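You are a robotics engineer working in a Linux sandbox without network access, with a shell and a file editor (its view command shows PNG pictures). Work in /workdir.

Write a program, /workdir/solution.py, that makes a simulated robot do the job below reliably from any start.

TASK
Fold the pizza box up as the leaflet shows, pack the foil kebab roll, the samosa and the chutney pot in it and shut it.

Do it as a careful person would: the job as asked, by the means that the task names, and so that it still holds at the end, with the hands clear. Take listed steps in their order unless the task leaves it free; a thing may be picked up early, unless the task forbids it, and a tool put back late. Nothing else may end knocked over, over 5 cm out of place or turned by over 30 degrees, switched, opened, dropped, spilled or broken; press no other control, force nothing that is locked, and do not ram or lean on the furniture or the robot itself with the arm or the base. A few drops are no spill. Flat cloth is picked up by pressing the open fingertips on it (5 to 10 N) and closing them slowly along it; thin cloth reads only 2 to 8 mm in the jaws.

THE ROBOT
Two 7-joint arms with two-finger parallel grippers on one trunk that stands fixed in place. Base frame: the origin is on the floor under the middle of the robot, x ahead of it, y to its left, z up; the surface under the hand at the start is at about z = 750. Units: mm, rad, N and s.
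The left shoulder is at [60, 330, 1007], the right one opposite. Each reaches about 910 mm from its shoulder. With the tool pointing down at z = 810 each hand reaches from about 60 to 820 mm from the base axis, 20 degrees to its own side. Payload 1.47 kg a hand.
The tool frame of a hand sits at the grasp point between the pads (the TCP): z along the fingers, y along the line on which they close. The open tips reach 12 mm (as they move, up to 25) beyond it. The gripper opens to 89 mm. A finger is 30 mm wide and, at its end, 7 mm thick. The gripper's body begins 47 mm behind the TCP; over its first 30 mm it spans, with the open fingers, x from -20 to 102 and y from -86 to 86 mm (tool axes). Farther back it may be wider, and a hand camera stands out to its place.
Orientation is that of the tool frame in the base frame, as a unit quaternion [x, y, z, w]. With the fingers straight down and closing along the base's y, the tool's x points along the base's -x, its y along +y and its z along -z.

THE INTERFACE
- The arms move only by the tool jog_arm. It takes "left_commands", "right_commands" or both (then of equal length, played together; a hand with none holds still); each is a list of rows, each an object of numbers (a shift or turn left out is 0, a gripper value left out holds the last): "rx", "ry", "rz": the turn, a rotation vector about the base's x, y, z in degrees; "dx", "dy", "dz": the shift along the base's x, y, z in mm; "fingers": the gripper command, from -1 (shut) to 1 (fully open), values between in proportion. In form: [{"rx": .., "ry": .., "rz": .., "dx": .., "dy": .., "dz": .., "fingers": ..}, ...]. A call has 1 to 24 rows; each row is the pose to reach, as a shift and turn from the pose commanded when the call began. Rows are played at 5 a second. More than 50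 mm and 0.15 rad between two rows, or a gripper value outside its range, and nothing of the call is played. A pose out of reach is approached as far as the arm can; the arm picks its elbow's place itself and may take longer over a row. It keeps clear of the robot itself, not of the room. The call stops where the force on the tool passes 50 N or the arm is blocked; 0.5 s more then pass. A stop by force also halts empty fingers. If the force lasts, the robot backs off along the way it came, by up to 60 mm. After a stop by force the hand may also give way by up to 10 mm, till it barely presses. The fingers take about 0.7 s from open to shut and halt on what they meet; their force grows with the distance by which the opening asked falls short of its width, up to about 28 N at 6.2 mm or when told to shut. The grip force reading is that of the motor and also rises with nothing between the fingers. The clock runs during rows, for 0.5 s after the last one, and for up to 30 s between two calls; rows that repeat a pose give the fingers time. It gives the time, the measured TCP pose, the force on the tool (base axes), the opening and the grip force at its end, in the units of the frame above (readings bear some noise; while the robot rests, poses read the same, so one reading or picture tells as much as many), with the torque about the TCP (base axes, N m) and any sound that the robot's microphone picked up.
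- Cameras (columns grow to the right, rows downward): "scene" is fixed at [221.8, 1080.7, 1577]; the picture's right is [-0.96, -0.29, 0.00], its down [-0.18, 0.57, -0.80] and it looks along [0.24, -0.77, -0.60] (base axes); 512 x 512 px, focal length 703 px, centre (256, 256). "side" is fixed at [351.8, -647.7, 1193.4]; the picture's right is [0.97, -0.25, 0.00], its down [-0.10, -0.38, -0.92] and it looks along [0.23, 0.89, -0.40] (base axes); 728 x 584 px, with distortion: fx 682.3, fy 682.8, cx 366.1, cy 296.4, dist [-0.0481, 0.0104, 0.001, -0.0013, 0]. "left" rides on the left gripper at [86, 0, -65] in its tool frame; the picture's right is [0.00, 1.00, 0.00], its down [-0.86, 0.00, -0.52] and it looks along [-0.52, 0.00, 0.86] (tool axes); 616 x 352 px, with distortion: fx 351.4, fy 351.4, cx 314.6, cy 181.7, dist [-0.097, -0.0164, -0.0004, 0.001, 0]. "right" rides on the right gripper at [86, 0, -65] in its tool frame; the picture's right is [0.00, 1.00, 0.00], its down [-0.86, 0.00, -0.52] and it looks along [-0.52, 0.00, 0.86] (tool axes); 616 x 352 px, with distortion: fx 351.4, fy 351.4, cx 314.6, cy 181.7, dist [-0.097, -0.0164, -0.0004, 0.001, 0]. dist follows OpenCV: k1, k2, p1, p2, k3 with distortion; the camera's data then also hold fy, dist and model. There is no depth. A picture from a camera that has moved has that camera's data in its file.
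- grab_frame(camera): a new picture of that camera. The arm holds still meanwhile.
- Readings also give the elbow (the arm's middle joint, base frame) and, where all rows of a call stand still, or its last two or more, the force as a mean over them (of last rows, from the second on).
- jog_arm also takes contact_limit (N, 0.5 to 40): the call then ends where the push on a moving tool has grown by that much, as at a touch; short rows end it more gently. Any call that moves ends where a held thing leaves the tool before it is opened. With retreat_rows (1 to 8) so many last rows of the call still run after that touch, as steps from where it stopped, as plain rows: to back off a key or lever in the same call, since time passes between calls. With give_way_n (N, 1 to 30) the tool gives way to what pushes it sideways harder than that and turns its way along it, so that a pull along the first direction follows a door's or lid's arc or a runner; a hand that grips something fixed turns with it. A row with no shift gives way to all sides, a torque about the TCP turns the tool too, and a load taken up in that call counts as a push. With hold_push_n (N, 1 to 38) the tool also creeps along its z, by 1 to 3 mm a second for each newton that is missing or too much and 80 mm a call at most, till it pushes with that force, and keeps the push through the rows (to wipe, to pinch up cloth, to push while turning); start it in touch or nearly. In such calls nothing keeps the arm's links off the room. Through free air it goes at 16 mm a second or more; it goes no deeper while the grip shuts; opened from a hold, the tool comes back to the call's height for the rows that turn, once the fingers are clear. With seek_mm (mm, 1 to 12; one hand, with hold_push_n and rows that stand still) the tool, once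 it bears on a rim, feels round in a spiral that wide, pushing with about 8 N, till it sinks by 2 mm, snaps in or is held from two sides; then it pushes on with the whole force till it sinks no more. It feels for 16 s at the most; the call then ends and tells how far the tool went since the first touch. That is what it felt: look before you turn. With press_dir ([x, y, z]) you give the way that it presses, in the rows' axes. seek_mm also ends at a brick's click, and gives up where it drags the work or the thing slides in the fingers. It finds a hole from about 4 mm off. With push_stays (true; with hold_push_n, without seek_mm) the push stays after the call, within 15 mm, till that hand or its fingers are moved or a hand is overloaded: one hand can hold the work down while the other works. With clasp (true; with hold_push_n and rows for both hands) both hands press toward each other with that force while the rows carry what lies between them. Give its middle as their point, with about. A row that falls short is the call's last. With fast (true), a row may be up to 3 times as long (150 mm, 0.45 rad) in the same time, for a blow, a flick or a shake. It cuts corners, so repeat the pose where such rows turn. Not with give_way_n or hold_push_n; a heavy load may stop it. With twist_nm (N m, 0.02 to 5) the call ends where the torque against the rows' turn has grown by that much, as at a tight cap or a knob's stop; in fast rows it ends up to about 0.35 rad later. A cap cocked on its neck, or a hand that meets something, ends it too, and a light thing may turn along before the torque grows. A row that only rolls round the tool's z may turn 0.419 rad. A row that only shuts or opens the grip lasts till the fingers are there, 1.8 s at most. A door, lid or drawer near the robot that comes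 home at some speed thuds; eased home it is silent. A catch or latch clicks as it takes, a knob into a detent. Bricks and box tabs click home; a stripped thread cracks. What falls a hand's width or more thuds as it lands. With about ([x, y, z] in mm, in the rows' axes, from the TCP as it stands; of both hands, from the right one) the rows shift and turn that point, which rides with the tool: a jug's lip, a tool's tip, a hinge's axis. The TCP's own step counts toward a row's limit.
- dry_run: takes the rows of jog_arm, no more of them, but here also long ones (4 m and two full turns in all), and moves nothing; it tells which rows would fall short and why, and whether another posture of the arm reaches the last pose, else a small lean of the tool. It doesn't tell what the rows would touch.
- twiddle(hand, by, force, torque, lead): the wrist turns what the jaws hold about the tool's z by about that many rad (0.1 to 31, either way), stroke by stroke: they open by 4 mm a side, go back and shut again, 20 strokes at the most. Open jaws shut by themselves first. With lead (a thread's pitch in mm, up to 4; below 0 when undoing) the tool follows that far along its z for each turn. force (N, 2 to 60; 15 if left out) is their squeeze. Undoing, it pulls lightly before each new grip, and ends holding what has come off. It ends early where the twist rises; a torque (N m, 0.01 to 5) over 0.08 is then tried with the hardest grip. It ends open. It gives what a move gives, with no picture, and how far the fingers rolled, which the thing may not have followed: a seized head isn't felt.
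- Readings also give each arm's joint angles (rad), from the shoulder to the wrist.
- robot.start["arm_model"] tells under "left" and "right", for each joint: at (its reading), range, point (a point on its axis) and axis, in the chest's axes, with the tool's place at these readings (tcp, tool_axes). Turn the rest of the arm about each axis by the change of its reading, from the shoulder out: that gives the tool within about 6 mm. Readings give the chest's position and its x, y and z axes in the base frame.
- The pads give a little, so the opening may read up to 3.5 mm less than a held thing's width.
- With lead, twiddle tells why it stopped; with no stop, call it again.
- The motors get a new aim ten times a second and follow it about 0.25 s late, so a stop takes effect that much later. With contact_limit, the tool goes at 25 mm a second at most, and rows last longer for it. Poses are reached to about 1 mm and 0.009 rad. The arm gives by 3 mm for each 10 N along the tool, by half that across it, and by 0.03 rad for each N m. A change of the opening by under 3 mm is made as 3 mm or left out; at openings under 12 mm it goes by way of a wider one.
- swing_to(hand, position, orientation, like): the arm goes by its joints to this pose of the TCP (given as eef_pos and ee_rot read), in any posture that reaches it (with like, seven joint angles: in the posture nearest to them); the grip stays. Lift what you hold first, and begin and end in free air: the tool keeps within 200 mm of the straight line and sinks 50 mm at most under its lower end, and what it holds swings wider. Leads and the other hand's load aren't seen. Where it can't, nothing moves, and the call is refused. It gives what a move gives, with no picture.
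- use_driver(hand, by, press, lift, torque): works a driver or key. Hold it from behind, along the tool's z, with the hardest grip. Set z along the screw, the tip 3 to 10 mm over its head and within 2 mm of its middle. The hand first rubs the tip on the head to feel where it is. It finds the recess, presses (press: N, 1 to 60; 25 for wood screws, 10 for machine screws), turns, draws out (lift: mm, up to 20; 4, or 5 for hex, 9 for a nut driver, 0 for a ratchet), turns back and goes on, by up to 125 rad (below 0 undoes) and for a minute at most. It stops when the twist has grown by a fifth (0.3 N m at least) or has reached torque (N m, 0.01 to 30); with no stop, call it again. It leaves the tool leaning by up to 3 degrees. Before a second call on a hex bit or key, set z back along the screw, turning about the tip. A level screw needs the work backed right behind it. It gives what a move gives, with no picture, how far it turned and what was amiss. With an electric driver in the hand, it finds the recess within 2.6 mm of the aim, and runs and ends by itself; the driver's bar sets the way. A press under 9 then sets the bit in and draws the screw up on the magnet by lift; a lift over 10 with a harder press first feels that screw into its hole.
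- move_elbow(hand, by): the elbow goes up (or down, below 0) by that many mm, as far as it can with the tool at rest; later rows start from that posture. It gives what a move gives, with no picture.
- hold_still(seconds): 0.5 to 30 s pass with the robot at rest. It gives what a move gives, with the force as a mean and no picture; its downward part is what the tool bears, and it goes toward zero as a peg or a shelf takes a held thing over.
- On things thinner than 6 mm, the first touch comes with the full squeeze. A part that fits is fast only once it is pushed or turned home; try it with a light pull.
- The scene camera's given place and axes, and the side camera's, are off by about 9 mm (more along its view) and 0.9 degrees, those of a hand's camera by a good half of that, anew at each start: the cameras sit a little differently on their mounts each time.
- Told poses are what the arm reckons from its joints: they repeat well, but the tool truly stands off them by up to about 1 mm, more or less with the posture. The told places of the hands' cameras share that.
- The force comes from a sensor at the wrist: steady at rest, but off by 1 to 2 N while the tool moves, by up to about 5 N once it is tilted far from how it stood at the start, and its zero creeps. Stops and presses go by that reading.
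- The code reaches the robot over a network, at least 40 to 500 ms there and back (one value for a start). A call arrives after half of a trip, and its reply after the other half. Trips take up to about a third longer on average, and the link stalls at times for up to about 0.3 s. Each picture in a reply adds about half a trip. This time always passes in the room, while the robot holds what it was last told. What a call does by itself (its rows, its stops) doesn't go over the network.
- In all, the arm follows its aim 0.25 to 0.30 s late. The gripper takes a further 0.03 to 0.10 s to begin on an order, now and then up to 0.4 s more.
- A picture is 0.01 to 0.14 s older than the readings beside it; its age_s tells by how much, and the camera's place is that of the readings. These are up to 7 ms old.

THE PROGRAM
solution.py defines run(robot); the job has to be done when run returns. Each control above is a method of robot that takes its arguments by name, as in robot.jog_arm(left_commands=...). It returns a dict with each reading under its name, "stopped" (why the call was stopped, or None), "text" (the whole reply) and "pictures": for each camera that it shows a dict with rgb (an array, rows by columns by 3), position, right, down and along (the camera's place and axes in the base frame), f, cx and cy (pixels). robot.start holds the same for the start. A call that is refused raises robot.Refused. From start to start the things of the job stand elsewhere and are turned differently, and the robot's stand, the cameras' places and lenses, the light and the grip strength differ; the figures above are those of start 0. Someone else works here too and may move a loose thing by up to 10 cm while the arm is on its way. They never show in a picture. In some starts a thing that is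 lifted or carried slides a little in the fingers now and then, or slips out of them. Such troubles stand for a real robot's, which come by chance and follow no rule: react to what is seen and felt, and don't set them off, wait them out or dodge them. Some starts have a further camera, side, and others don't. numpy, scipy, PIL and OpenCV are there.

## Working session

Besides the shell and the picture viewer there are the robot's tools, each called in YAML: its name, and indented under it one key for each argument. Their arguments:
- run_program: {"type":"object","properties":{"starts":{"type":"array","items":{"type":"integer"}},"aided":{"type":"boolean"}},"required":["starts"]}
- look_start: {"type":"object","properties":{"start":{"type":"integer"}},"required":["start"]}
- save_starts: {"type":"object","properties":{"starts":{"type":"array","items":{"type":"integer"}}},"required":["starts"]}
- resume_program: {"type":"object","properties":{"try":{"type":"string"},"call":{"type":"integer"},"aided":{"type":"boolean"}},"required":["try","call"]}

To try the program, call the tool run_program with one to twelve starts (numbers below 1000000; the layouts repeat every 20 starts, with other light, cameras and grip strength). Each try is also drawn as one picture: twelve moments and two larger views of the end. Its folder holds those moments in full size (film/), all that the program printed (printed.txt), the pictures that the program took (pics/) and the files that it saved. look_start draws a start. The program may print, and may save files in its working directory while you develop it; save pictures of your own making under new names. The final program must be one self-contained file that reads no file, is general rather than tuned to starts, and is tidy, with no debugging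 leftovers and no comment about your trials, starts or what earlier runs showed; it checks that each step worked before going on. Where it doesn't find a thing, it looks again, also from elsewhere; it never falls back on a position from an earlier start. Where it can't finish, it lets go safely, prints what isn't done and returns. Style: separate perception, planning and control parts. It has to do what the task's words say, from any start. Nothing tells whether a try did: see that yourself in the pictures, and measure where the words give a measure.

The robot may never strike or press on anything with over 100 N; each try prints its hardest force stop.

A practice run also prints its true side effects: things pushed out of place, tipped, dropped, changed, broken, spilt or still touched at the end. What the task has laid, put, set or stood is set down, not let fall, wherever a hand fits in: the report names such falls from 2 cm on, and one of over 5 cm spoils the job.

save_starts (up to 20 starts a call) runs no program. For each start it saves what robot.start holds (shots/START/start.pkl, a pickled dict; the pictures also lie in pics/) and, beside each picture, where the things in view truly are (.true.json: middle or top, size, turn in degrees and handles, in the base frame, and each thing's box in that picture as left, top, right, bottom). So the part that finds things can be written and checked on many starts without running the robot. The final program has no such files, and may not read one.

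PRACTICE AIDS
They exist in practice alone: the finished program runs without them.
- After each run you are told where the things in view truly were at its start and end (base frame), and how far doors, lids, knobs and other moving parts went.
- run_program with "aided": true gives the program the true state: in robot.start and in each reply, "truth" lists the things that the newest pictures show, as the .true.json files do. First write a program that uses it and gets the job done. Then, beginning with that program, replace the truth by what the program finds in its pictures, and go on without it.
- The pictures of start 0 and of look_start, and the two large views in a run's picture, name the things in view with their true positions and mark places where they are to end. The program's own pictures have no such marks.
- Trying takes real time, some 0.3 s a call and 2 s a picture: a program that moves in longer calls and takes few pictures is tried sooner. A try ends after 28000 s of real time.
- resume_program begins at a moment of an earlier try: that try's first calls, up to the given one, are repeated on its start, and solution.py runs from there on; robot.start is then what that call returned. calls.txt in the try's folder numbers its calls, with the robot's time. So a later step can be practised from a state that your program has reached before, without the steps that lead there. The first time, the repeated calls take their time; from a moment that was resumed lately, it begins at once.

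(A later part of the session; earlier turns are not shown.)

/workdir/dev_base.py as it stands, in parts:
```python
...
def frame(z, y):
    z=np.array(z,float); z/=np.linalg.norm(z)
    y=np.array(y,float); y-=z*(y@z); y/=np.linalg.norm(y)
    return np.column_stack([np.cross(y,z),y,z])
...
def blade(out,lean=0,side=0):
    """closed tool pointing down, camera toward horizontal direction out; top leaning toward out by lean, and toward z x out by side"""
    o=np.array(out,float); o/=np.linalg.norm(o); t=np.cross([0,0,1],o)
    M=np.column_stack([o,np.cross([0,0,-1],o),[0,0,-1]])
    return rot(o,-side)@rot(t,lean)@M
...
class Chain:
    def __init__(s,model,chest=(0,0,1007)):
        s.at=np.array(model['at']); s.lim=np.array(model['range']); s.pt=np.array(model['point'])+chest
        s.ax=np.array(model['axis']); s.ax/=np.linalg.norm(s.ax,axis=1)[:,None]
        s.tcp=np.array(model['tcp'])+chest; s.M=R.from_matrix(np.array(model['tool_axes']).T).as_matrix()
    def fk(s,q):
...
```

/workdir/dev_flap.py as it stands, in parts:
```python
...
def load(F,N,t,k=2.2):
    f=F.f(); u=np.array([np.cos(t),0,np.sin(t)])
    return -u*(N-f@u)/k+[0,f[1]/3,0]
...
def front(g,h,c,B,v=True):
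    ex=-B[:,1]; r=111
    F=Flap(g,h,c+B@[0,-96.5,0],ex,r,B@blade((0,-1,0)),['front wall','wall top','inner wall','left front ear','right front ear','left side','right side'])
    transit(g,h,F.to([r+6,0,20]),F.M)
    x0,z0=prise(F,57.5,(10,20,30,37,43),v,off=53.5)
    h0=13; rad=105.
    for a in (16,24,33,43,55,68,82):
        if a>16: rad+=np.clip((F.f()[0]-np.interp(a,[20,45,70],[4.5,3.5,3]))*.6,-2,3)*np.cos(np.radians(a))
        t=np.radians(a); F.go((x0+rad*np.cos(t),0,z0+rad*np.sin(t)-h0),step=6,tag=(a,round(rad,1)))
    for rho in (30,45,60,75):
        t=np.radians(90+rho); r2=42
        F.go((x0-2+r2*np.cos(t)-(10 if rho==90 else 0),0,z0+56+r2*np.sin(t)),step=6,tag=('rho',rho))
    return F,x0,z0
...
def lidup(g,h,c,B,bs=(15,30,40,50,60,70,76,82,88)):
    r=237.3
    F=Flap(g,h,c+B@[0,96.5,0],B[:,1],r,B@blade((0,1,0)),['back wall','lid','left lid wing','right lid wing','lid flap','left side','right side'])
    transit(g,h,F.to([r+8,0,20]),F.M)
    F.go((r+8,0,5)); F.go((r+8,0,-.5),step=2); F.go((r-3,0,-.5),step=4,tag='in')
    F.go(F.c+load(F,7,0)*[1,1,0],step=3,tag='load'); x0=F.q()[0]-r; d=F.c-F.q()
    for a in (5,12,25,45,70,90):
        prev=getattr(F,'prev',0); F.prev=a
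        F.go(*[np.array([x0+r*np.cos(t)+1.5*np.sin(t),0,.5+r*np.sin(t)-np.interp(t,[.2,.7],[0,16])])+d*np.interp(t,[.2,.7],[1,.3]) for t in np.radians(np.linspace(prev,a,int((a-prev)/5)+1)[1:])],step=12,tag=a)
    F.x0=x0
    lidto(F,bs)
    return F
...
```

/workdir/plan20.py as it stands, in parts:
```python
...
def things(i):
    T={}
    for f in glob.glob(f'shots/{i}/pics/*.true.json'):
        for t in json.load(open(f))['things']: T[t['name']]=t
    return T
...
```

```bash
cd /workdir && cat runs/028_start0/printed.txt | cut -c1-210 | head -90; cat runs/033_start0/printed.txt | cut -c1-250; cat runs/030_start0/printed.txt | cut -c1-250
```

```text
box [503.0, 51.0, 751.0] 15.0 t0 iw=-0 lfe=-0 llw=0 wt=-0
pin left t 22.7 [519.9  58.9 780.7] F [ 5.5 -2.1 29. ] gap 0.0 
touch ang [0.0] cmd [59.  0. -1.] tip [59.6 -0.1  0.5] F [2.8 0.6 5.2] [503.0, 51.0, 751.0] 15.0  28.7
in ang [0.0] cmd [50.   0.   0.5] tip [51.9 -0.6  0.6] F [4.4 0.7 1.5] [503.0, 51.0, 751.0] 15.0  30.4
load ang [-0.0] cmd [44.7  0.2  0.7] tip [51.6 -0.6  0.7] F [12.9  0.6  6.1] [503.0, 51.0, 751.0] 15.0  31.7
9 ang [6.2] cmd [42.2  0.4 10.8] tip [51.3 -0.4  6.5] F [14.6 -0.6 -0.6] [503.0, 51.0, 751.0] 15.0  33.1
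18 ang [18.0] cmd [38.8  0.2 21. ] tip [48.9 -0.5 17.3] F [15.9 -0.8 -0.3] [503.0, 51.0, 751.0] 15.0  34.9
26 ang [25.7] cmd [35.4 -0.  27.2] tip [46.2 -0.5 23.8] F [18.8  0.   3.1] [503.0, 51.0, 751.0] 15.0  36.3
33 ang [35.9] cmd [32.7 -0.  33. ] tip [41.9 -0.5 31.8] F [16.6  1.3  5.7] [503.0, 51.0, 751.0] 15.0  37.7
back ang [21.2] cmd [45.3  0.4 20.6] tip [48.4 -0.2 19.9] F [ 5.2 -1.2  0.9] [503.0, 51.0, 751.0] 15.0  39.3
seat ang [12.7] cmd [47.6  0.   2. ] tip [50.8  0.2  0.7] F [5.3 0.5 1.5] [503.0, 51.0, 751.0] 15.0  41.6
60 ang [60.8] cmd [22.4  0.  35.1] tip [25.7  0.1 35.3] F [6.9 1.4 3.6] [503.0, 51.0, 751.0] 15.0  44.5
135 ang [133.4] cmd [-32.8   0.   35.6] tip [-30.7  -0.4  35.5] F [3.5 0.5 1.2] [503.0, 51.0, 751.0] 15.0  47.2
133 ang [137.8] cmd [-37.    0.2  32. ] tip [-33.4  -0.7  32.9] F [7.1 0.4 3.9] [503.0, 51.0, 751.0] 15.0  48.5
137 ang [143.0] cmd [-40.7   0.3  27.9] tip [-36.1  -0.4  30. ] F [10.2  1.2  7.3] [503.0, 51.0, 751.0] 15.0  49.9
143 ang [148.1] cmd [-43.6   0.7  23.2] tip [-38.7  -0.4  26.6] F [12.8  2.2 11.2] [503.0, 51.0, 751.0] 15.0  51.1
held 148.0 ang [151.2] cmd [-43.6   0.7  23.2] tip [-39.8  -0.5  24.5] F [8.8 0.7 6.2] [503.0, 51.0, 751.0] 15.0  54.5
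   free ang [87.4] cmd [12.  0. 46.] tip [11.7 -0.2 46.2] F [-0.2  0.1  0.2] [503.0, 51.0, 751.0] 15.0  60.4
box [503.0, 51.0, 751.0] 15.0 t0 bw=0 fw=0 iw=-0 lbe=-21 lfe=-21 ls=87 rbe=0 rfe=0 rs=0 wt=-0
grip left t 82.2 [414.   27.1 794.8] F [-0.1  0.1  0. ] gap 2.7 
moved left t 85.1 [363.1 149.8 794.9] F [-0.2 -0.2  0.1] gap 2.7 
box [455.0, 149.0, 752.0] 0.0 t0 bw=0 fw=0 iw=-0 lbe=-21 lfe=-21 ls=90 rs=0 wt=-0
box [455.0, 149.0, 752.0] 0.0 t0 bw=-0 fw=0 iw=-0 lbe=-21 lfe=-21 ls=88 rs=0 wt=-0
box [455.0, 149.0, 752.0] 0.0 t0 bw=-0 lbe=-21 llw=0 l=0 lf=0 rbe=0 rlw=0
pin right t 110.5 [434.1 145.6 781. ] F [-4.4  2.5 31.9] gap 0.0 
seat ang [15.3] cmd [47.7  0.   1.8] tip [50.4 -0.3  4.8] F [ 5.7 -0.7  0.2] [455.0, 149.0, 751.0] 0.0  128.7
held 148.8 ang [155.1] cmd [-47.2   0.7  16.1] tip [-43.3  -0.1  23. ] F [4.5 0.  6.6] [455.0, 149.0, 751.0] 0.0  143.7
   free ang [89.9] cmd [12.1  0.  45.8] tip [11.6 -0.9 46.9] F [ 0.1 -0.2  0.1] [455.0, 149.0, 751.0] 0.0  149.0
SHORT right [435.7 149.6 790.5] [435.2 147.3 784.9] []
box [455.0, 149.0, 751.0] 0.0 t0 bw=0 fw=0 lbe=-21 lfe=-21 llw=0 ls=87 l=-0 rbe=-28 rfe=-28 rs=90 wt=-0
pin right t 164.5 [453.6 124.3 780.9] F [ 0.2  2.8 12.6] gap 0.0 
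158 ang [151.4, 83.3] cmd [62.6 69.3 22. ] tip [62.2 68.9 23. ] F [-0.4  0.6  0.4] [454.0, 149.0, 751.0] 0.0  172.2
up ang [85.9, 81.9] cmd [ 67.9 122.9  85. ] tip [ 67.4 122.8  85.7] F [-0.1  0.   0. ] [454.0, 149.0, 751.0] 0.0  181.6
158 ang [151.2, 81.3] cmd [-62.6  69.3  22. ] tip [-62.8  68.7  23.6] F [0.7 0.6 0.3] [456.0, 147.0, 751.0] -1.0 189.2
up ang [85.6, 79.8] cmd [-67.9 122.9  85. ] tip [-68.1 122.6  85.7] F [ 0.1 -0.2 -0.2] [456.0, 147.0, 751.0] -1.0 198.6
pin left t 209.6 [453.4 163.1 780.2] F [-0.6 -0.4 26.7] gap 0.0 
box [456.0, 147.0, 751.0] -1.0 t0 bw=0 fw=0 lbe=86 lfe=-21 ls=80 rbe=86 rfe=-28 rs=82 wt=-0
158 ang [148.2, 82.5] cmd [ 62.6 -69.3  22. ] tip [ 62.7 -69.5  21.6] F [-0.6 -0.2  0.3] [456.0, 147.0, 751.0] -1.0 220.5
up ang [85.3, 82.2] cmd [  67.9 -122.9   85. ] tip [  67.7 -123.3   84.7] F [-0.3  0.1  0. ] [456.0, 147.0, 751.0] -1.0 229.8
158 ang [149.8, 79.7] cmd [-62.6 -69.3  22. ] tip [-62.6 -69.9  22.1] F [ 0.5 -0.1  0.4] [456.0, 147.0, 751.0] -1.0 238.7
up ang [85.9, 79.5] cmd [ -67.9 -122.9   85. ] tip [ -68.1 -123.5   84.2] F [-0.2  0.1 -0.3] [456.0, 147.0, 751.0] -1.0 248.1
touch ang [0.0, -0.0, -0.0, 85.9, None, 79.5, 82.2] cmd [117.   0.  -1.] tip [116.9   0.2   0.4] F [ 0.8 -1.6  4.5] [456.0, 147.0, 751.0] -1.0 253.6
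in ang [0.0, -0.0, -0.0, 85.9, None, 79.5, 82.2] cmd [108.    0.    0.4] tip [110.6  -0.    0.5] F [ 3.8 -1.2  4.1] [456.0, 147.0, 751.0] -1.0 255.3
load ang [0.0, -0.0, -0.0, 85.9, None, 79.5, 82.2] cmd [102.5  -0.4   1.4] tip [110.3  -0.    0.6] F [11.9 -0.8  5. ] [456.0, 147.0, 751.0] -1.0 256.5
load ang [0.0, -0.0, -0.0, 85.9, None, 79.5, 82.2] cmd [100.6  -0.7   2.8] tip [110.2  -0.    0.6] F [13.2 -1.5  4. ] [456.0, 147.0, 751.0] -1.0 257.6
10 ang [2.3, 3.3, 3.0, 85.9, None, 79.5, 82.2] cmd [99.4 -1.2 13.9] tip [109.3  -0.   11.3] F [13.2  1.3  0.7] [456.0, 148.0, 751.0] -1.0 259.3
20 ang [2.2, 8.1, 7.9, 85.9, None, 79.5, 82.2] cmd [96.6 -0.7 22.6] tip [106.9   0.   19.9] F [14.5 -0.7  2.7] [456.0, 148.0, 751.0] -1.0 260.7
30 ang [-0.0, 17.5, 15.4, 85.9, 85.2, 79.5, 82.2] cmd [92.5 -1.  31.9] tip [101.5   0.   30.4] F [12.6 -0.5  3.5] [456.0, 148.0, 751.0] -1.0 262.2
37 ang [-0.1, 18.3, 22.2, 85.9, 85.2, 79.5, 82.2] cmd [88.8 -1.1 36.2] tip [97.5 -0.1 35.8] F [14.2 -2.   7. ] [456.0, 148.0, 751.0] -1.0 263.4
43 ang [-0.1, 18.4, 30.4, 85.9, 85.2, 79.5, 82.2] cmd [86.1 -1.8 40.4] tip [92.6 -0.1 41.4] F [10.5 -0.1  6.6] [456.0, 148.0, 751.0] -1.0 264.7
back ang [-0.0, 7.5, 14.6, 85.9, None, 79.5, 82.2] cmd [103.4  -1.8  18.8] tip [106.5   0.2  18.8] F [4.7 2.3 1.5] [456.0, 148.0, 751.0] -1.0 266.7
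seat ang [-0.0, 6.2, 12.1, 85.9, None, 79.5, 82.2] cmd [106.2   0.    1.9] tip [107.5  -0.1   0.9] F [ 2.5 -1.1  0.5] [456.0, 148.0, 751.0] -1.0 269.2
(16, 105.0) ang [3.0, 10.4, 18.0, 85.9, None, 79.5, 82.2] cmd [100.2   0.   16.3] tip [102.7   0.   15.2] F [ 4.4 -0.8  0.6] [456.0, 148.0, 751.0] -1.0 270.6
(24, np.float64(105.0)) ang [9.0, 12.3, 20.1, 85.9, 85.2, 79.5, 82.2] cmd [95.2  0.  30.1] tip [96.9 -0.2 28.9] F [ 3.  -0.7  0.1] [456.0, 148.0, 751.0] -1.0 272.1
(33, np.float64(104.6)) ang [15.5, 14.7, 23.0, 85.9, 85.2, 79.5, 82.2] cmd [86.9  0.  44.3] tip [87.8  0.1 43.2] F [ 2.4 -1.1 -0.7] [456.0, 148.0, 751.0] -1.0 273.5
(43, np.float64(104.0)) ang [24.4, 15.7, 24.4, 85.9, 85.2, 79.5, 82.2] cmd [75.3  0.  58.4] tip [75.8  0.3 57.9] F [ 2.2  0.  -0.6] [456.0, 148.0, 751.0] -1.0 275.2
(55, np.float64(103.7)) ang [35.8, 16.2, 25.1, 85.9, 85.2, 79.5, 82.2] cmd [58.7  0.  72.3] tip [59.   0.1 72. ] F [ 2.1 -0.6  0.3] [456.0, 148.0, 751.0] -1.0 276.9
(68, np.float64(103.5)) ang [49.4, 15.4, 24.0, 85.9, 85.2, 79.5, 82.2] cmd [38.   0.  83.3] tip [38.8  0.2 83. ] F [ 2.  -0.1  0.8] [456.0, 148.0, 751.0] -1.0 278.6
(82, np.float64(103.4)) ang [67.5, 14.0, 21.8, 85.9, 85.2, 79.5, 82.2] cmd [13.6  0.  89.8] tip [14.4 -0.  89.9] F [1.9 0.5 1.8] [456.0, 148.0, 751.0] -1.0 280.5
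('rho', 30) ang [90.8, 13.7, 20.5, 92.4, 93.3, 79.5, 82.2] cmd [-23.8   0.   92.8] tip [-23.2   0.5  91.9] F [ 2.4 -0.4  0.4] [456.0, 148.0, 751.0] -1.0 282.7
('rho', 45) ang [92.5, 18.8, 26.7, 103.2, 107.7, 79.4, 82.0] cmd [-32.5   0.   86.1] tip [-31.9   0.4  86.5] F [ 3.  -0.4  2. ] [456.0, 148.0, 751.0] -1.0 284.0
('rho', 60) ang [92.6, 30.5, 29.3, 103.9, 109.1, 79.4, 82.0] cmd [-39.1   0.   77.4] tip [-38.7   0.3  78.3] F [ 2.4 -0.5  3.3] [456.0, 148.0, 751.0] -1.0 285.2
('rho', 75) ang [92.7, 42.6, 31.6, 104.1, 110.1, 79.5, 82.0] cmd [-43.3   0.   67.3] tip [-43.4   0.6  69.2] F [ 3.4 -0.9  4.8] [456.0, 148.0, 751.0] -1.0 286.5
('rho', 90) ang [92.5, 33.2, 54.6, 102.8, 108.5, 79.9, 82.0] cmd [-54.8   0.   56.4] tip [-53.8   2.8  61.6] F [ 5.2 -1.  10.1] [456.0, 148.0, 751.0] -1.0 288.0
start [90.0, 70.1, 103.9, None, 89.6, 89.9, 90.2] p [  0.1 -91.5  50.5] F [0.  0.  1.9] gap 12.9 19.9 [457.0, 148.0, 751.0] -1.0 []
wait [90.4, 71.3, 108.9, None, 89.9, 88.4, 90.2] p [  0.3 -92.5  50.5] F [-2.2 -3.7  4.8] gap 9.6 27.8 [457.0, 148.0, 751.0] -1.0 []
-4 [90.5, 74.9, 105.4, None, 90.0, 88.5, 90.2] p [  0.4 -91.7  50.2] F [-2.  -6.4  3.9] gap 10.8 27.6 [457.0, 148.0, 751.0] -1.0 []
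   [90.5, 74.9, 105.3, None, 90.0, 88.5, 90.2] p [  0.4 -91.7  50.2] F [-0.1 -3.1  3.5] gap 10.8 28.0 [457.0, 148.0, 751.0] -1.0 []
-4 [90.5, 79.4, 100.9, None, 90.0, 88.7, 90.2] p [  0.5 -91.2  49.8] F [ 0.5 -4.5  2.9] gap 12.3 28.1 [457.0, 148.0, 751.0] -1.0 ['heard: click, click']
   [90.5, 79.5, 100.9, None, 90.0, 88.7, 90.2] p [  0.5 -91.2  49.8] F [ 0.4 -2.8  3.7] gap 12.9 27.8 [457.0, 148.0, 751.0] -1.0 []
-4 [90.5, 79.7, 100.7, None, 90.0, 88.8, 90.2] p [  0.1 -90.5  50. ] F [-0.7 -5.9  4. ] gap 14.4 27.8 [457.0, 148.0, 751.0] -1.0 []
   [90.5, 79.7, 100.7, None, 90.0, 88.8, 90.2] p [  0.1 -90.4  50. ] F [ 2.  -2.4  3. ] gap 14.7 28.2 [457.0, 148.0, 751.0] -1.0 []
4 [90.5, 79.5, 100.8, None, 90.0, 88.8, 90.2] p [  0.1 -90.9  50. ] F [ 0.7 -1.3  4.8] gap 12.9 28.4 [457.0, 148.0, 751.0] -1.0 []
   [90.5, 79.5, 100.9, None, 90.0, 88.8, 90.2] p [  0.1 -90.9  50. ] F [ 0.1 -2.2  5.7] gap 12.9 28.7 [457.0, 148.0, 751.0] -1.0 []
4 [90.5, 79.5, 100.9, None, 90.0, 88.8, 90.2] p [  0.3 -91.7  50. ] F [1.7 1.2 3. ] gap 10.8 28.2 [457.0, 148.0, 751.0] -1.0 []
   [90.5, 79.5, 100.9, None, 90.0, 88.8, 90.2] p [  0.3 -91.7  50. ] F [ 0.3 -0.3  5.9] gap 10.8 27.9 [457.0, 148.0, 751.0] -1.0 []
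4 [89.9, 79.5, 100.9, None, 89.6, 88.8, 90.2] p [  0.1 -92.9  49.7] F [1.7 2.2 5.7] gap 9.6 27.7 [457.0, 148.0, 751.0] -1.0 []
   [90.0, 79.5, 100.9, None, 89.6, 88.8, 90.2] p [  0.1 -92.9  49.7] F [-1.2  1.3  5.9] gap 9.6 27.6 [457.0, 148.0, 751.0] -1.0 []
open [89.6, 79.5, 99.6, 89.6, 89.6, 88.8, 90.2] p [  0.3 -93.1  49.4] F [ 0.  -0.1  0.2] gap 25.5 0.0 [457.0, 148.0, 751.0] -1.0 []
up [89.6, 79.5, 99.6, 89.6, 89.6, 88.8, 90.2] p [  0.4 -96.   95.3] F [-0.1 -0.2 -0.4] gap 25.5 0.0 [457.0, 148.0, 751.0] -1.0 []
start [90.9, 46.0, 30.3, 95.9, 98.3, 82.3, 85.9] p [  0.5 -66.9  93.8] F [-0.6 -2.2  2.9] gap 0.0 22.5 [456.0, 148.0, 751.0] -1.0 []
turned [90.3, 50.1, 28.2, 95.8, 92.4, 82.6, 85.8] p [  1.6 -58.7  92. ] F [ 2.6 -3.   4. ] gap 0.0 22.6 [456.0, 148.0, 751.0] -1.0 []
open [90.1, 54.2, 27.7, 96.0, 92.6, 83.0, 85.8] p [ -0.3 -78.1  88.4] F [1.6 0.  2.8] gap 50.1 0.7 [456.0, 148.0, 751.0] -1.0 []
90 [90.6, 56.7, 30.7, 97.2, 93.7, 83.3, 85.9] p [  0.9 -78.8  82.8] F [-1.1 -4.5  8.6] gap 53.1 0.4 [457.0, 148.0, 751.0] -1.0 []
105 [90.6, 60.8, 34.8, 97.2, 94.1, 84.6, 86.1] p [  1.1 -77.3  76.6] F [-2.9 -6.8 13.5] gap 49.5 2.1 [457.0, 148.0, 751.0] -1.0 []
SHORT right [454.6  69.8 812.2] [453.2  70.1 805.8] []
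120 [90.5, 89.1, 36.9, 93.3, 93.3, 89.2, 89.2] p [ -1.4 -77.4  55.8] F [0.6 0.5 3.6] gap 42.9 0.3 [457.0, 148.0, 751.0] -1.0 []
135 [89.7, 96.0, 36.8, 91.5, 91.4, 90.1, 90.1] p [ -1.5 -80.1  54.7] F [-0.8 -0.2  4.2] gap 34.8 2.1 [457.0, 148.0, 751.0] -1.0 []
150 [90.2, 97.8, 49.5, 91.6, 91.5, 90.2, 90.2] p [ -0.3 -84.1  51.6] F [-2.2 -3.   8.5] gap 26.4 3.9 [457.0, 148.0, 751.0] -1.0 []
165 [90.3, 97.1, 60.7, 90.6, 90.4, 90.2, 90.2] p [ -0.1 -86.7  49.3] F [-2.3 -1.9 12. ] gap 21.3 6.5 [457.0, 148.0, 751.0] -1.0 []
175 [89.1, 96.7, 63.0, 89.6, 89.6, 90.2, 90.2] p [  0.  -88.   49.4] F [-2.6 -0.  13. ] gap 20.4 23.9 [457.0, 148.0, 751.0] -1.0 []
squeeze [88.9, 96.2, 63.9, 89.6, 89.6, 90.2, 90.2] p [  0.1 -88.3  49.3] F [-4.4  2.3 24.3] gap 20.1 23.4 [457.0, 148.0, 751.0] -1.0 []
```

```bash
mkdir -p /workdir/src && cd /workdir && cat > src/10_geometry.py <<'E'
"""Fold a pizza box from its flat blank, pack three foods in it and shut it.

Parts, in order: geometry, models (box, gripper, arms), perception, planning, control, the job.
Lengths are in mm, forces in N and angles in degrees, but for the arms' joints (rad).
"""
import itertools
from dataclasses import dataclass, field, replace

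import cv2
import numpy as np
from scipy import ndimage
from scipy.spatial.transform import Rotation

# ======================================================================================
# Geometry
# ======================================================================================

TABLE = 750.0
X, Y, UP = np.eye(3)
HANDS = ("left", "right")
SIDE = {"left": 1, "right": -1}
OTHER = {"left": "right", "right": "left"}


class Setback(Exception):
    """A step did not go as it should."""


def vec(*values):
    return np.array(values, float)


def norm(v):
    return float(np.linalg.norm(v))


def unit(v):
    return np.asarray(v, float) / norm(v)


def sin(degrees):
    return np.sin(np.radians(degrees))


def cos(degrees):
    return np.cos(np.radians(degrees))


def bearing(x, y):
    return float(np.degrees(np.arctan2(y, x)))


def wrap(degrees, period=360):
    return (degrees + period / 2) % period - period / 2


def turn(axis, degrees):
    return Rotation.from_rotvec(unit(axis) * degrees, degrees=True).as_matrix()


def turn_between(first, second):
    """The rotation vector (rad) that takes the first axes into the second."""
    return Rotation.from_matrix(second @ first.T).as_rotvec()


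def along_outline(corners, spacing):
    """Evenly spread points on a closed, anticlockwise outline, and its outward normals there."""
    points, normals = [], []
    for a, b in zip(corners, np.roll(corners, -1, 0)):
        count = max(1, round(norm(b - a) / spacing))
        points += [a + (b - a) * (i + 0.5) / count for i in range(count)]
        normals += [np.cross(unit(b - a), UP)] * count
    return np.array(points), np.array(normals)


def inside(corners, points):
    """Which of the points lie within a polygon (even-odd rule, first two coordinates)."""
    x, y = points[..., 0, None], points[..., 1, None]
    a, b = corners, np.roll(corners, -1, 0)
    spans = (a[:, 1] > y) != (b[:, 1] > y)
    left_of = ((b[:, 0] - a[:, 0]) * (y - a[:, 1]) > (b[:, 1] - a[:, 1]) * (x - a[:, 0]))
    return (spans & (left_of == (b[:, 1] > a[:, 1]))).sum(-1) % 2 == 1

E
cat > src/20_models.py <<'E'

# ======================================================================================
# Models
# ======================================================================================
# The box's own frame has its origin on the table under the middle of the base, x toward
# the right side and y toward the lid.

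CARD = 3.0
SIDE_HINGE, END_HINGE, WALL = 91.5, 96.5, 53.0
EAR_HINGE, LID_HINGE, WING_HINGE, FLAP_HINGE = 93.3, 149.2, 87.0, 332.3


class Panel:
    """One panel of the blank: its flat outline and the crease on which it hangs."""

    def __init__(self, parent, crease, outward, outline):
        self.parent = parent
        self.crease = vec(*crease, CARD / 2)
        self.outward = vec(*outward, 0)
        corners = np.array([(x, y, CARD / 2) for x, y in outline])
        anticlockwise = np.cross(corners, np.roll(corners, -1, 0))[:, 2].sum() > 0
        self.corners = corners if anticlockwise else corners[::-1]
        self.length = float(((corners - self.crease) @ self.outward).max())
        self.rim, self.rim_normals = along_outline(self.corners, 5)
        low, high = corners.min(0) + 3, corners.max(0) - 2
        grid = np.array([(x, y, CARD / 2) for x in np.arange(low[0], high[0], 9)
                         for y in np.arange(low[1], high[1], 9)])
        self.face = grid[inside(corners, grid)]


def make_panels():
    def both(half):
        return half + [(-x, y) for x, y in reversed(half)]

    panels = {
        "base": Panel(None, (0, 0), (0, 1), both([(SIDE_HINGE, -END_HINGE), (SIDE_HINGE, END_HINGE)])),
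        "front wall": Panel("base", (0, -END_HINGE), (0, -1), both([(93, -END_HINGE), (93, -150)])),
        "wall top": Panel("front wall", (0, -150), (0, -1), both([(90, -150), (90, -156.5)])),
        "inner wall": Panel("wall top", (0, -156.5), (0, -1), both([(88, -156.5), (88, -207.5)])),
        "back wall": Panel("base", (0, END_HINGE), (0, 1), both([(93, END_HINGE), (93, LID_HINGE)])),
        "lid": Panel("back wall", (0, LID_HINGE), (0, 1), both([(88, LID_HINGE), (88, FLAP_HINGE)])),
        "flap": Panel("lid", (0, FLAP_HINGE), (0, 1), both([(82, FLAP_HINGE), (70, 378)])),
    }
    side = [(SIDE_HINGE, -EAR_HINGE), (144.5, -EAR_HINGE), (144.5, EAR_HINGE), (SIDE_HINGE, EAR_HINGE)]
    ear = [(95, EAR_HINGE), (143, EAR_HINGE), (143, 132), (133, 152), (95, 152)]
    wing = [(WING_HINGE, 155), (110, 165), (126, 183), (133.5, 205), (133.5, 310), (WING_HINGE, 327)]
    for name, sx in (("left", -1), ("right", 1)):
        panels[f"{name} side"] = Panel("base", (sx * SIDE_HINGE, 0), (sx, 0), [(sx * x, y) for x, y in side])
        panels[f"{name} wing"] = Panel("lid", (sx * WING_HINGE, 260), (sx, 0), [(sx * x, y) for x, y in wing])
        for end, sy in (("front", -1), ("back", 1)):
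            panels[f"{name} {end} ear"] = Panel(
                f"{name} side", (sx * 119, sy * EAR_HINGE), (0, sy), [(sx * x, sy * y) for x, y in ear])
    return panels


PANELS = make_panels()


@dataclass
class Box:
    """Where the box lies and how far each of its creases is folded."""
    x: float = 0.0
    y: float = 0.0
    yaw: float = 0.0
    folds: dict = field(default_factory=dict)

    @property
    def origin(self):
        return vec(self.x, self.y, TABLE)

    @property
    def axes(self):
        return turn(UP, self.yaw)

    def at(self, point):
        """A point of the box's frame in the base frame."""
        return self.origin + np.asarray(point, float) @ self.axes.T

    def local(self, point):
        return (point - self.origin) @ self.axes

    def fold(self, name):
        return self.folds.get(name, 0.0)

    def folded(self, folds):
        return replace(self, folds={**self.folds, **folds})

    def frames(self):
        """For each panel, the rotation and shift that take its flat points into the base frame."""
        frames = {None: (self.axes, self.origin)}
        for name, panel in PANELS.items():
            axes, shift = frames[panel.parent]
            hinge = turn(np.cross(panel.outward, UP), self.fold(name))
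            frames[name] = axes @ hinge, shift + axes @ (panel.crease - hinge @ panel.crease)
        del frames[None]
        return frames

    def points(self, part, names=PANELS):
        """The "corners", "rim" or "face" points of the named panels, in the base frame."""
        frames = self.frames()
        return {name: getattr(PANELS[name], part) @ frames[name][0].T + frames[name][1] for name in names}

    def cloud(self, names=PANELS):
        return np.vstack([*self.points("rim", names).values(), *self.points("face", names).values()])

    def apart(self, other):
        """How far the base's corners lie from those of the box at another place."""
        corners = PANELS["base"].corners
        return float(np.linalg.norm(self.at(corners) - other.at(corners), axis=1).max())


BLADE = 15.0        # half the width of a finger
OPEN = 88.8


def tip_reach(gap):
    """How far the fingertips reach beyond the TCP at this opening."""
    return float(np.interp(gap, [0, 21.9, 44.7, 66.9, OPEN], [24.1, 25.1, 23.8, 19.3, 12.1]))


def pointing_down(heading, lean=0.0):
    """Tool axes with the camera toward the heading, and the hand leaning that way by lean."""
    return turn(UP, heading) @ turn(Y, lean) @ np.diag([1.0, -1, -1])


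def tcp_for(point, axes, gap=0.0, edge=0.0):
    """The TCP that puts the fingertips at the point; edge picks a place across the blade."""
    return point - axes @ vec(edge, 0, tip_reach(gap))


class Arm:
    """Kinematics of one arm, from the model that the robot gives."""

    SWIVELS = (0.6, 0.9, 0.3, 1.2, 0.0, -0.4)    # third joint: the elbow stands outward by choice
    WEIGHTS = vec(1, 1, 1, 200, 200, 200)

    def __init__(self, hand, start):
        model, chest = start["arm_model"][hand], vec(*start["chest position"])
        self.side = SIDE[hand]
        self.home = vec(*model["at"])
        self.limits = np.array(model["range"])
        self.pivots = np.array(model["point"]) + chest
        self.axes = np.array([unit(axis) for axis in model["axis"]])
        self.tcp = model["tcp"] + chest
        self.tool = Rotation.from_matrix(np.transpose(model["tool_axes"])).as_matrix()
        self.shoulder = self.pivots[0]

    def forward(self, joints):
        """The TCP, the tool's axes, and each joint's place and axis."""
        turns = Rotation.from_rotvec(self.axes * (joints - self.home)[:, None]).as_matrix()
        rotation, shift, places, axes = np.eye(3), np.zeros(3), [], []
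        for step, pivot, axis in zip(turns, self.pivots, self.axes):
            places.append(rotation @ pivot + shift)
            axes.append(rotation @ axis)
            shift, rotation = shift + rotation @ (pivot - step @ pivot), rotation @ step
        return rotation @ self.tcp + shift, rotation @ self.tool, np.array(places), np.array(axes)

    def solve(self, position, tool, swivel):
        """Joints for a tool pose with the third joint at swivel, or None."""
        away = position - self.shoulder
        azimuth = np.arctan2(away[1], away[0])
        joints = vec(-self.side * azimuth - swivel, 0.3, swivel, 1.6, 0, 1.3, 0)
        spin = turn_between(self.forward(joints)[1], tool)
        joints[6] = spin @ self.forward(joints)[3][6]
        for _ in range(40):
            tcp, now, places, axes = self.forward(joints)
            error = self.WEIGHTS * np.r_[position - tcp, turn_between(now, tool)]
            if norm(error) < 0.5:
                joints[6] = wrap(joints[6], 2 * np.pi)
                return joints
            jacobian = self.WEIGHTS[:, None] * np.vstack([np.cross(axes, tcp - places).T, axes.T])
            jacobian[:, 2] = 0
            change = jacobian.T @ np.linalg.solve(jacobian @ jacobian.T + 100 * np.eye(6), error)
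            joints += change * min(1, 0.3 / np.abs(change).max())
        return None

    def posture(self, position, tool):
        """Joints for a tool pose that keep clear of the joints' ends, or None."""
        best, most = None, 0.03
        for swivel in self.SWIVELS:
            joints = self.solve(position, tool, swivel)
            if joints is None:
                break
            room = np.minimum(joints - self.limits[:, 0], self.limits[:, 1] - joints).min()
            if room > 0.35:
                return joints
            if room > most:
                best, most = joints, room
        return best

    def spine(self, joints, spacing=30):
        """Points along the middle of the arm, from the shoulder to the TCP."""
        tcp, _, places, _ = self.forward(vec(*joints))
        knots = [*places[[0, 2, 3, 4, 6]], tcp]
        return np.vstack([np.linspace(a, b, 2 + int(norm(b - a) / spacing)) for a, b in zip(knots, knots[1:])])

E
cat > dev_load.py <<'E'
import glob,pickle,numpy as np
np.set_printoptions(precision=2,suppress=True,linewidth=170)
for f in sorted(glob.glob('/workdir/src/*.py')): exec(compile(open(f).read(),f,'exec'))
START=pickle.load(open('/workdir/shots/0/start.pkl','rb'))
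ARMS={h:Arm(h,START) for h in HANDS}
E
cat > t.py <<'E'
from dev_load import *
from plan20 import things
import time
def P(h,b,xyz,head,lean=0,edge=0):
    M=b.axes@pointing_down(head,lean); return ARMS[h].posture(tcp_for(b.at(xyz),M,0,edge),M)
def dist(a,b):
    if a is None or b is None: return -1
    A=ARMS['left'].spine(a,10)[:-6]; B=ARMS['right'].spine(b,10)[:-6]
    return np.linalg.norm(A[:,None]-B,axis=2).min()
t=time.time()
for i in range(20):
    T=things(i)['pizza box']; b=Box(*T['centre'][:2],T['yaw'])
    l=P('left',b,(20,5,3),90,25,15); r0=P('right',b,(-150,0,0),180,0,-15); r1=P('right',b,(-48,0,25),180,0,-15); c=P('left',b,(-91,0,20),-90); c2=P('left',b,(-91,0,20),90)
    print(i,T['centre'][:2],T['yaw'],r0,r1[6],round(dist(l,r1)),l[6],c[[2,6]],c2[[2,6]])
print(time.time()-t)
for h,s in SIDE.items():
  for p,hd in (((280,200*s,1150),180),((280,200*s,1100),180),((450,300*s,1100),90*s),((600,150*s,1050),0),((560,150*s,1100),0),((380,300*s,1050),90*s)):
    print(h,p,hd,ARMS[h].posture(vec(*p),pointing_down(hd)))
E
python3 t.py
```

```text
0 [503.0, 51.0] 15.0 [ 0.25  0.32  0.6   2.34 -0.34  0.56 -2.29] -2.3645813211842768 90 1.9137607798113363 [ 0.6  -0.38] [0.3  2.64]
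1 [376.0, 47.0] 10.0 [ 0.53  0.13  0.6   2.57 -0.16  0.47 -2.05] -2.1769210806585795 90 1.422647216508726 [ 0.6  -0.45] [0.6  2.69]
2 [496.0, -21.0] 1.0 [ 0.22  0.22  0.6   2.47 -0.25  0.51 -2.13] -2.235010061830134 90 1.9277304087196683 [ 0.6 -0.5] [0.6  2.64]
3 [467.0, 147.0] 5.0 [ 0.52  0.55  0.6   2.01 -0.47  0.72 -1.82] -1.991364152062841 90 1.3635663298232483 [ 0.6  -0.93] [0.6  2.21]
4 [477.0, 23.0] 11.0 [ 0.27  0.22  0.6   2.46 -0.26  0.51 -2.25] -2.324234517167864 90 1.8867726244766523 [ 0.6  -0.38] [0.3  2.64]
5 [582.0, 154.0] 32.0 [ 0.26  0.63  0.6   1.88 -0.5   0.78 -2.57] -2.6568425601372447 90 2.1289310376681643 [ 0.6  -0.28] [0.  2.6]
6 [527.0, 32.0] 14.0 [ 0.19  0.33  0.6   2.33 -0.34  0.57 -2.33] -2.3985219794196286 90 2.043149956683118 [ 0.6  -0.37] [0.3  2.64]
7 [552.0, -64.0] 18.0 [-0.37  0.25  0.9   2.5  -0.4   0.52 -2.59] -2.687362963278187 90 2.562104920531336 [ 0.6  -0.15] [0.   2.69]
8 [491.0, -8.0] -5.0 [ 0.28  0.28  0.6   2.39 -0.31  0.54 -1.93] -2.082594925707637 90 1.7750597881138415 [ 0.6  -0.65] [0.6  2.49]
9 [553.0, 40.0] 32.0 [-0.24  0.46  0.9   2.28 -0.61  0.65 -2.58] -2.592152528912024 90 2.6686458453691344 [ 0.6  -0.04] [-0.4   2.62]
10 [530.0, 84.0] 1.0 [ 0.35  0.52  0.6   2.06 -0.45  0.69 -1.91] -2.069510940239909 90 1.6579129168580113 [ 0.6  -0.77] [0.6  2.37]
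11 [419.0, 198.0] 11.0 [ 0.63  0.59  0.6   1.96 -0.48  0.74 -1.82] -1.9878775101046664 88 1.1513490603877816 [ 0.9  -1.16] [0.9  1.98]
12 [559.0, 16.0] 20.0 [ 0.08  0.34  0.6   2.31 -0.35  0.57 -2.53] -2.567769216031232 90 2.3256941120579864 [ 0.6  -0.23] [0.   2.62]
13 [527.0, 47.0] 20.0 [ 0.18  0.33  0.6   2.32 -0.35  0.57 -2.44] -2.489234536010457 90 2.120882863165818 [ 0.6  -0.28] [0.   2.61]
14 [439.0, -134.0] 19.0 [-0.41 -0.48  1.2   2.91  0.87  0.6   2.78] -2.958835186374619 90 2.48711490344245 [0.6 0.1] [ 1.2  -2.74]
15 [506.0, 89.0] 8.0 [ 0.35  0.45  0.6   2.16 -0.42  0.64 -2.03] -2.1691148767648634 90 1.6718636100516928 [ 0.6  -0.64] [0.6 2.5]
16 [477.0, -36.0] 24.0 [-0.52  0.06  1.2   2.68 -0.14  0.44 -2.76] -2.59752581520997 90 2.1139133793315645 [0.6  0.01] [-0.4   2.69]
17 [481.0, 61.0] 13.0 [ 0.32  0.31  0.6   2.35 -0.33  0.56 -2.19] -2.2882888298797788 90 1.7607884581547992 [ 0.6  -0.45] [0.6 2.7]
18 [582.0, -84.0] 23.0 [-0.79  0.55  1.2   2.4  -0.84  0.71 -2.48] -2.663769905439709 90 2.380282014460973 [ 0.6  -0.08] [-0.4   2.57]
19 [465.0, 43.0] 25.0 [ 0.25  0.18  0.6   2.52 -0.21  0.49 -2.55] -2.5520565684521648 90 2.0197830581163068 [ 0.6  -0.13] [-0.4   2.67]
0.1784505844116211
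left (280, 200, 1150) 180 None
left (280, 200, 1100) 180 [-0.75 -1.11  0.6   2.22  0.56  1.9   2.88]
left (450, 300, 1100) 90 [-0.67 -0.37  0.6   1.95  0.2   1.5   1.46]
left (600, 150, 1050) 0 [-0.14  0.37  0.6   1.38 -0.21  1.45  0.45]
left (560, 150, 1100) 0 [-0.16  0.24  0.6   1.41 -0.13  1.54  0.44]
left (380, 300, 1050) 90 [-0.74 -0.69  0.6   2.28  0.37  1.47  1.28]
right (280, -200, 1150) 180 None
right (280, -200, 1100) 180 [-0.76 -1.11  0.6   2.22  0.56  1.9   2.88]
right (450, -300, 1100) -90 [-0.67 -0.37  0.6   1.95  0.2   1.5   1.45]
right (600, -150, 1050) 0 [-0.14  0.37  0.6   1.38 -0.21  1.45  0.45]
right (560, -150, 1100) 0 [-0.16  0.24  0.6   1.41 -0.13  1.54  0.43]
right (380, -300, 1050) -90 [-0.74 -0.69  0.6   2.28  0.37  1.47  1.28]
```

```bash
cd /workdir && cat > src/50_control.py <<'E'

# ======================================================================================
# Control
# ======================================================================================

class Rig:
    """The two arms: their readings, their commanded poses and the plain moves."""

    MOST_ROWS, MOST_TURN = 24, 0.13

    def __init__(self, robot):
        self.robot = robot
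        self.reading = robot.start
        self.arms = {hand: Arm(hand, robot.start) for hand in HANDS}
        self.aim = {hand: self.pose(hand) for hand in HANDS}
        self.pressing = {}
        self.clicks = 0

    def pose(self, hand):
        return vec(*self.reading[f"{hand}_eef_pos"]), Rotation.from_quat(self.reading[f"{hand}_ee_rot"]).as_matrix()

    def force(self, hand):
        return vec(*self.reading[f"{hand}_ft_force"])

    def gap(self, hand):
        return self.reading[f"{hand}_finger_gap"]

    def squeeze(self, hand):
        return self.reading[f"{hand}_gripper_force"]

    def joints(self, hand):
        return vec(*self.reading[f"{hand}_joint angles"])

    def call(self, control, **arguments):
        try:
            return getattr(self.robot, control)(**arguments)
        except self.robot.Refused as refusal:
            raise Setback(f"{control} was refused: {refusal}") from None

    def act(self, control, **arguments):
        self.reading = self.call(control, **arguments)
        self.clicks += self.reading["text"].count("click")

    def wait(self, seconds):
        self.act("hold_still", seconds=seconds)

    def picture(self, hand):
        return self.call("grab_frame", camera=hand)["pictures"][hand]

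    def play(self, rows, gap=None, **options):
        """Play {hand: [pose, ...]}, one pose a row."""
        done, total = 0, len(next(iter(rows.values())))
        while done < total:
            part = {hand: poses[done:done + self.MOST_ROWS] for hand, poses in rows.items()}
            commands = {f"{hand}_commands": [self.row(hand, pose, gap) for pose in poses]
                        for hand, poses in part.items()}
            self.act("jog_arm", **commands, **options)
            stopped, short = self.reading["stopped"], "out of reach" in self.reading["text"]
            for hand, poses in part.items():
                self.aim[hand] = self.pose(hand) if stopped or short else poses[-1]
                if short and norm(self.pose(hand)[0] - poses[-1][0]) > 10:
                    raise Setback(f"the {hand} hand fell short of its aim")
            if not stopped:
                done += self.MOST_ROWS
            elif "left the tool" in stopped:
                hand, poses = next(iter(part.items()))
                done += int(np.argmin([norm(pose[0] - self.aim[hand][0]) for pose in poses]))
            else:
                self.pressing.clear()
                self.aim = {hand: self.pose(hand) for hand in HANDS}
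                raise Setback(stopped)

    def row(self, hand, pose, gap):
        position, axes = self.aim[hand]
        values = np.r_[pose[0] - position, np.degrees(turn_between(axes, pose[1]))]
        row = dict(zip(("dx", "dy", "dz", "rx", "ry", "rz"), map(float, values)))
        if gap is not None:
            row["fingers"] = float(np.clip(2 * gap / OPEN - 1, -1, 1))
        return row

    def move_both(self, paths, step=40, gap=None):
        """Go straight from pose to pose along {hand: [pose, ...]}, at most step mm a row."""
        rows = {hand: [] for hand in paths}
        last = {hand: self.aim[hand] for hand in paths}
        for stage in zip(*paths.values()):
            legs = {hand: (pose[0] - last[hand][0], turn_between(last[hand][1], pose[1]))
                    for hand, pose in zip(paths, stage)}
            count = int(max(max(norm(shift) / step, norm(spin) / self.MOST_TURN) for shift, spin in legs.values())) + 1
            for hand, (shift, spin) in legs.items():
                position, axes = last[hand]
                rows[hand] += [(position + shift * k, Rotation.from_rotvec(spin * k).as_matrix() @ axes)
                               for k in np.arange(1, count + 1) / count]
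                last[hand] = rows[hand][-1]
        self.play(rows, gap)

    def move(self, hand, *poses, step=40, gap=None):
        self.move_both({hand: poses}, step, gap)

    def shift(self, hand, by, step=40, gap=None):
        position, axes = self.aim[hand]
        self.move(hand, (position + by, axes), step=step, gap=gap)

    def set_gap(self, hand, gap):
        self.play({hand: [self.aim[hand]]}, gap)

    def rise(self, hand, height, gap=None):
        if self.aim[hand][0][2] < height - 1:
            self.shift(hand, UP * (height - self.aim[hand][0][2]), gap=gap)

    def swing(self, hand, pose):
        """Go by the joints to a pose, arriving in a posture with room to work."""
        joints = self.arms[hand].posture(*pose)
        if joints is None:
            raise Setback(f"the {hand} hand cannot reach {pose[0].round()}")
        self.act("swing_to", hand=hand, position=pose[0].tolist(), like=joints.tolist(),
                 orientation=Rotation.from_matrix(pose[1]).as_quat().tolist())
        self.aim[hand] = self.pose(hand)
        if self.reading["stopped"]:
            raise Setback(self.reading["stopped"])

    def pin(self, hand, force, bias=(0, 0, 0)):
        """Press down with the fingertips and keep pressing while the other hand works."""
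        outward = unit((self.aim[hand][0] - self.arms[hand].shoulder) * [1, 1, 0])
        way = unit(-UP - 0.5 * outward + bias)      # a plain push down also skids outward, as the joints give
        self.pressing[hand] = way
        self.play({hand: [self.aim[hand]] * 10}, hold_push_n=float(min(38, -force * way[2])),
                  push_stays=True, press_dir=way.tolist())

    def unpin(self, hand):
        way = self.pressing.pop(hand, None)
        if way is not None:
            position, axes = self.aim[hand]
            self.move(hand, (position - way * 22, axes), (position - way * 22 + UP * 20, axes), step=7.5)
            self.aim[hand] = self.pose(hand)

E
cat > exp.py <<'E'
import pickle
def run(robot):
    g=Rig(robot); out=[]
    def shot(h,pic=None):
        r=robot.start if pic else robot.grab_frame(camera=h)
        out.append(dict(hand=h,pic=r['pictures'][h],reading={k:v for k,v in g.reading.items() if k not in('pictures','truth')},truth=r.get('truth')))
    for h in HANDS: shot(h,1)
    g.play({h:[g.aim[h]] for h in HANDS},0)
    try:
        for st in ([(310,230,1120,160),(310,-190,1120,-160)],[(560,220,1080,0),(560,-90,1080,0)],[(420,380,1080,90),(380,-270,1080,-90)]):
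            for h,p in zip(HANDS,st): g.swing(h,(vec(*p[:3]),pointing_down(p[3])))
            for h in HANDS: shot(h)
    finally: pickle.dump(out,open('log.pkl','wb'))
E
cat src/10_geometry.py src/20_models.py src/50_control.py exp.py > solution.py
```

```text
(no output)
```

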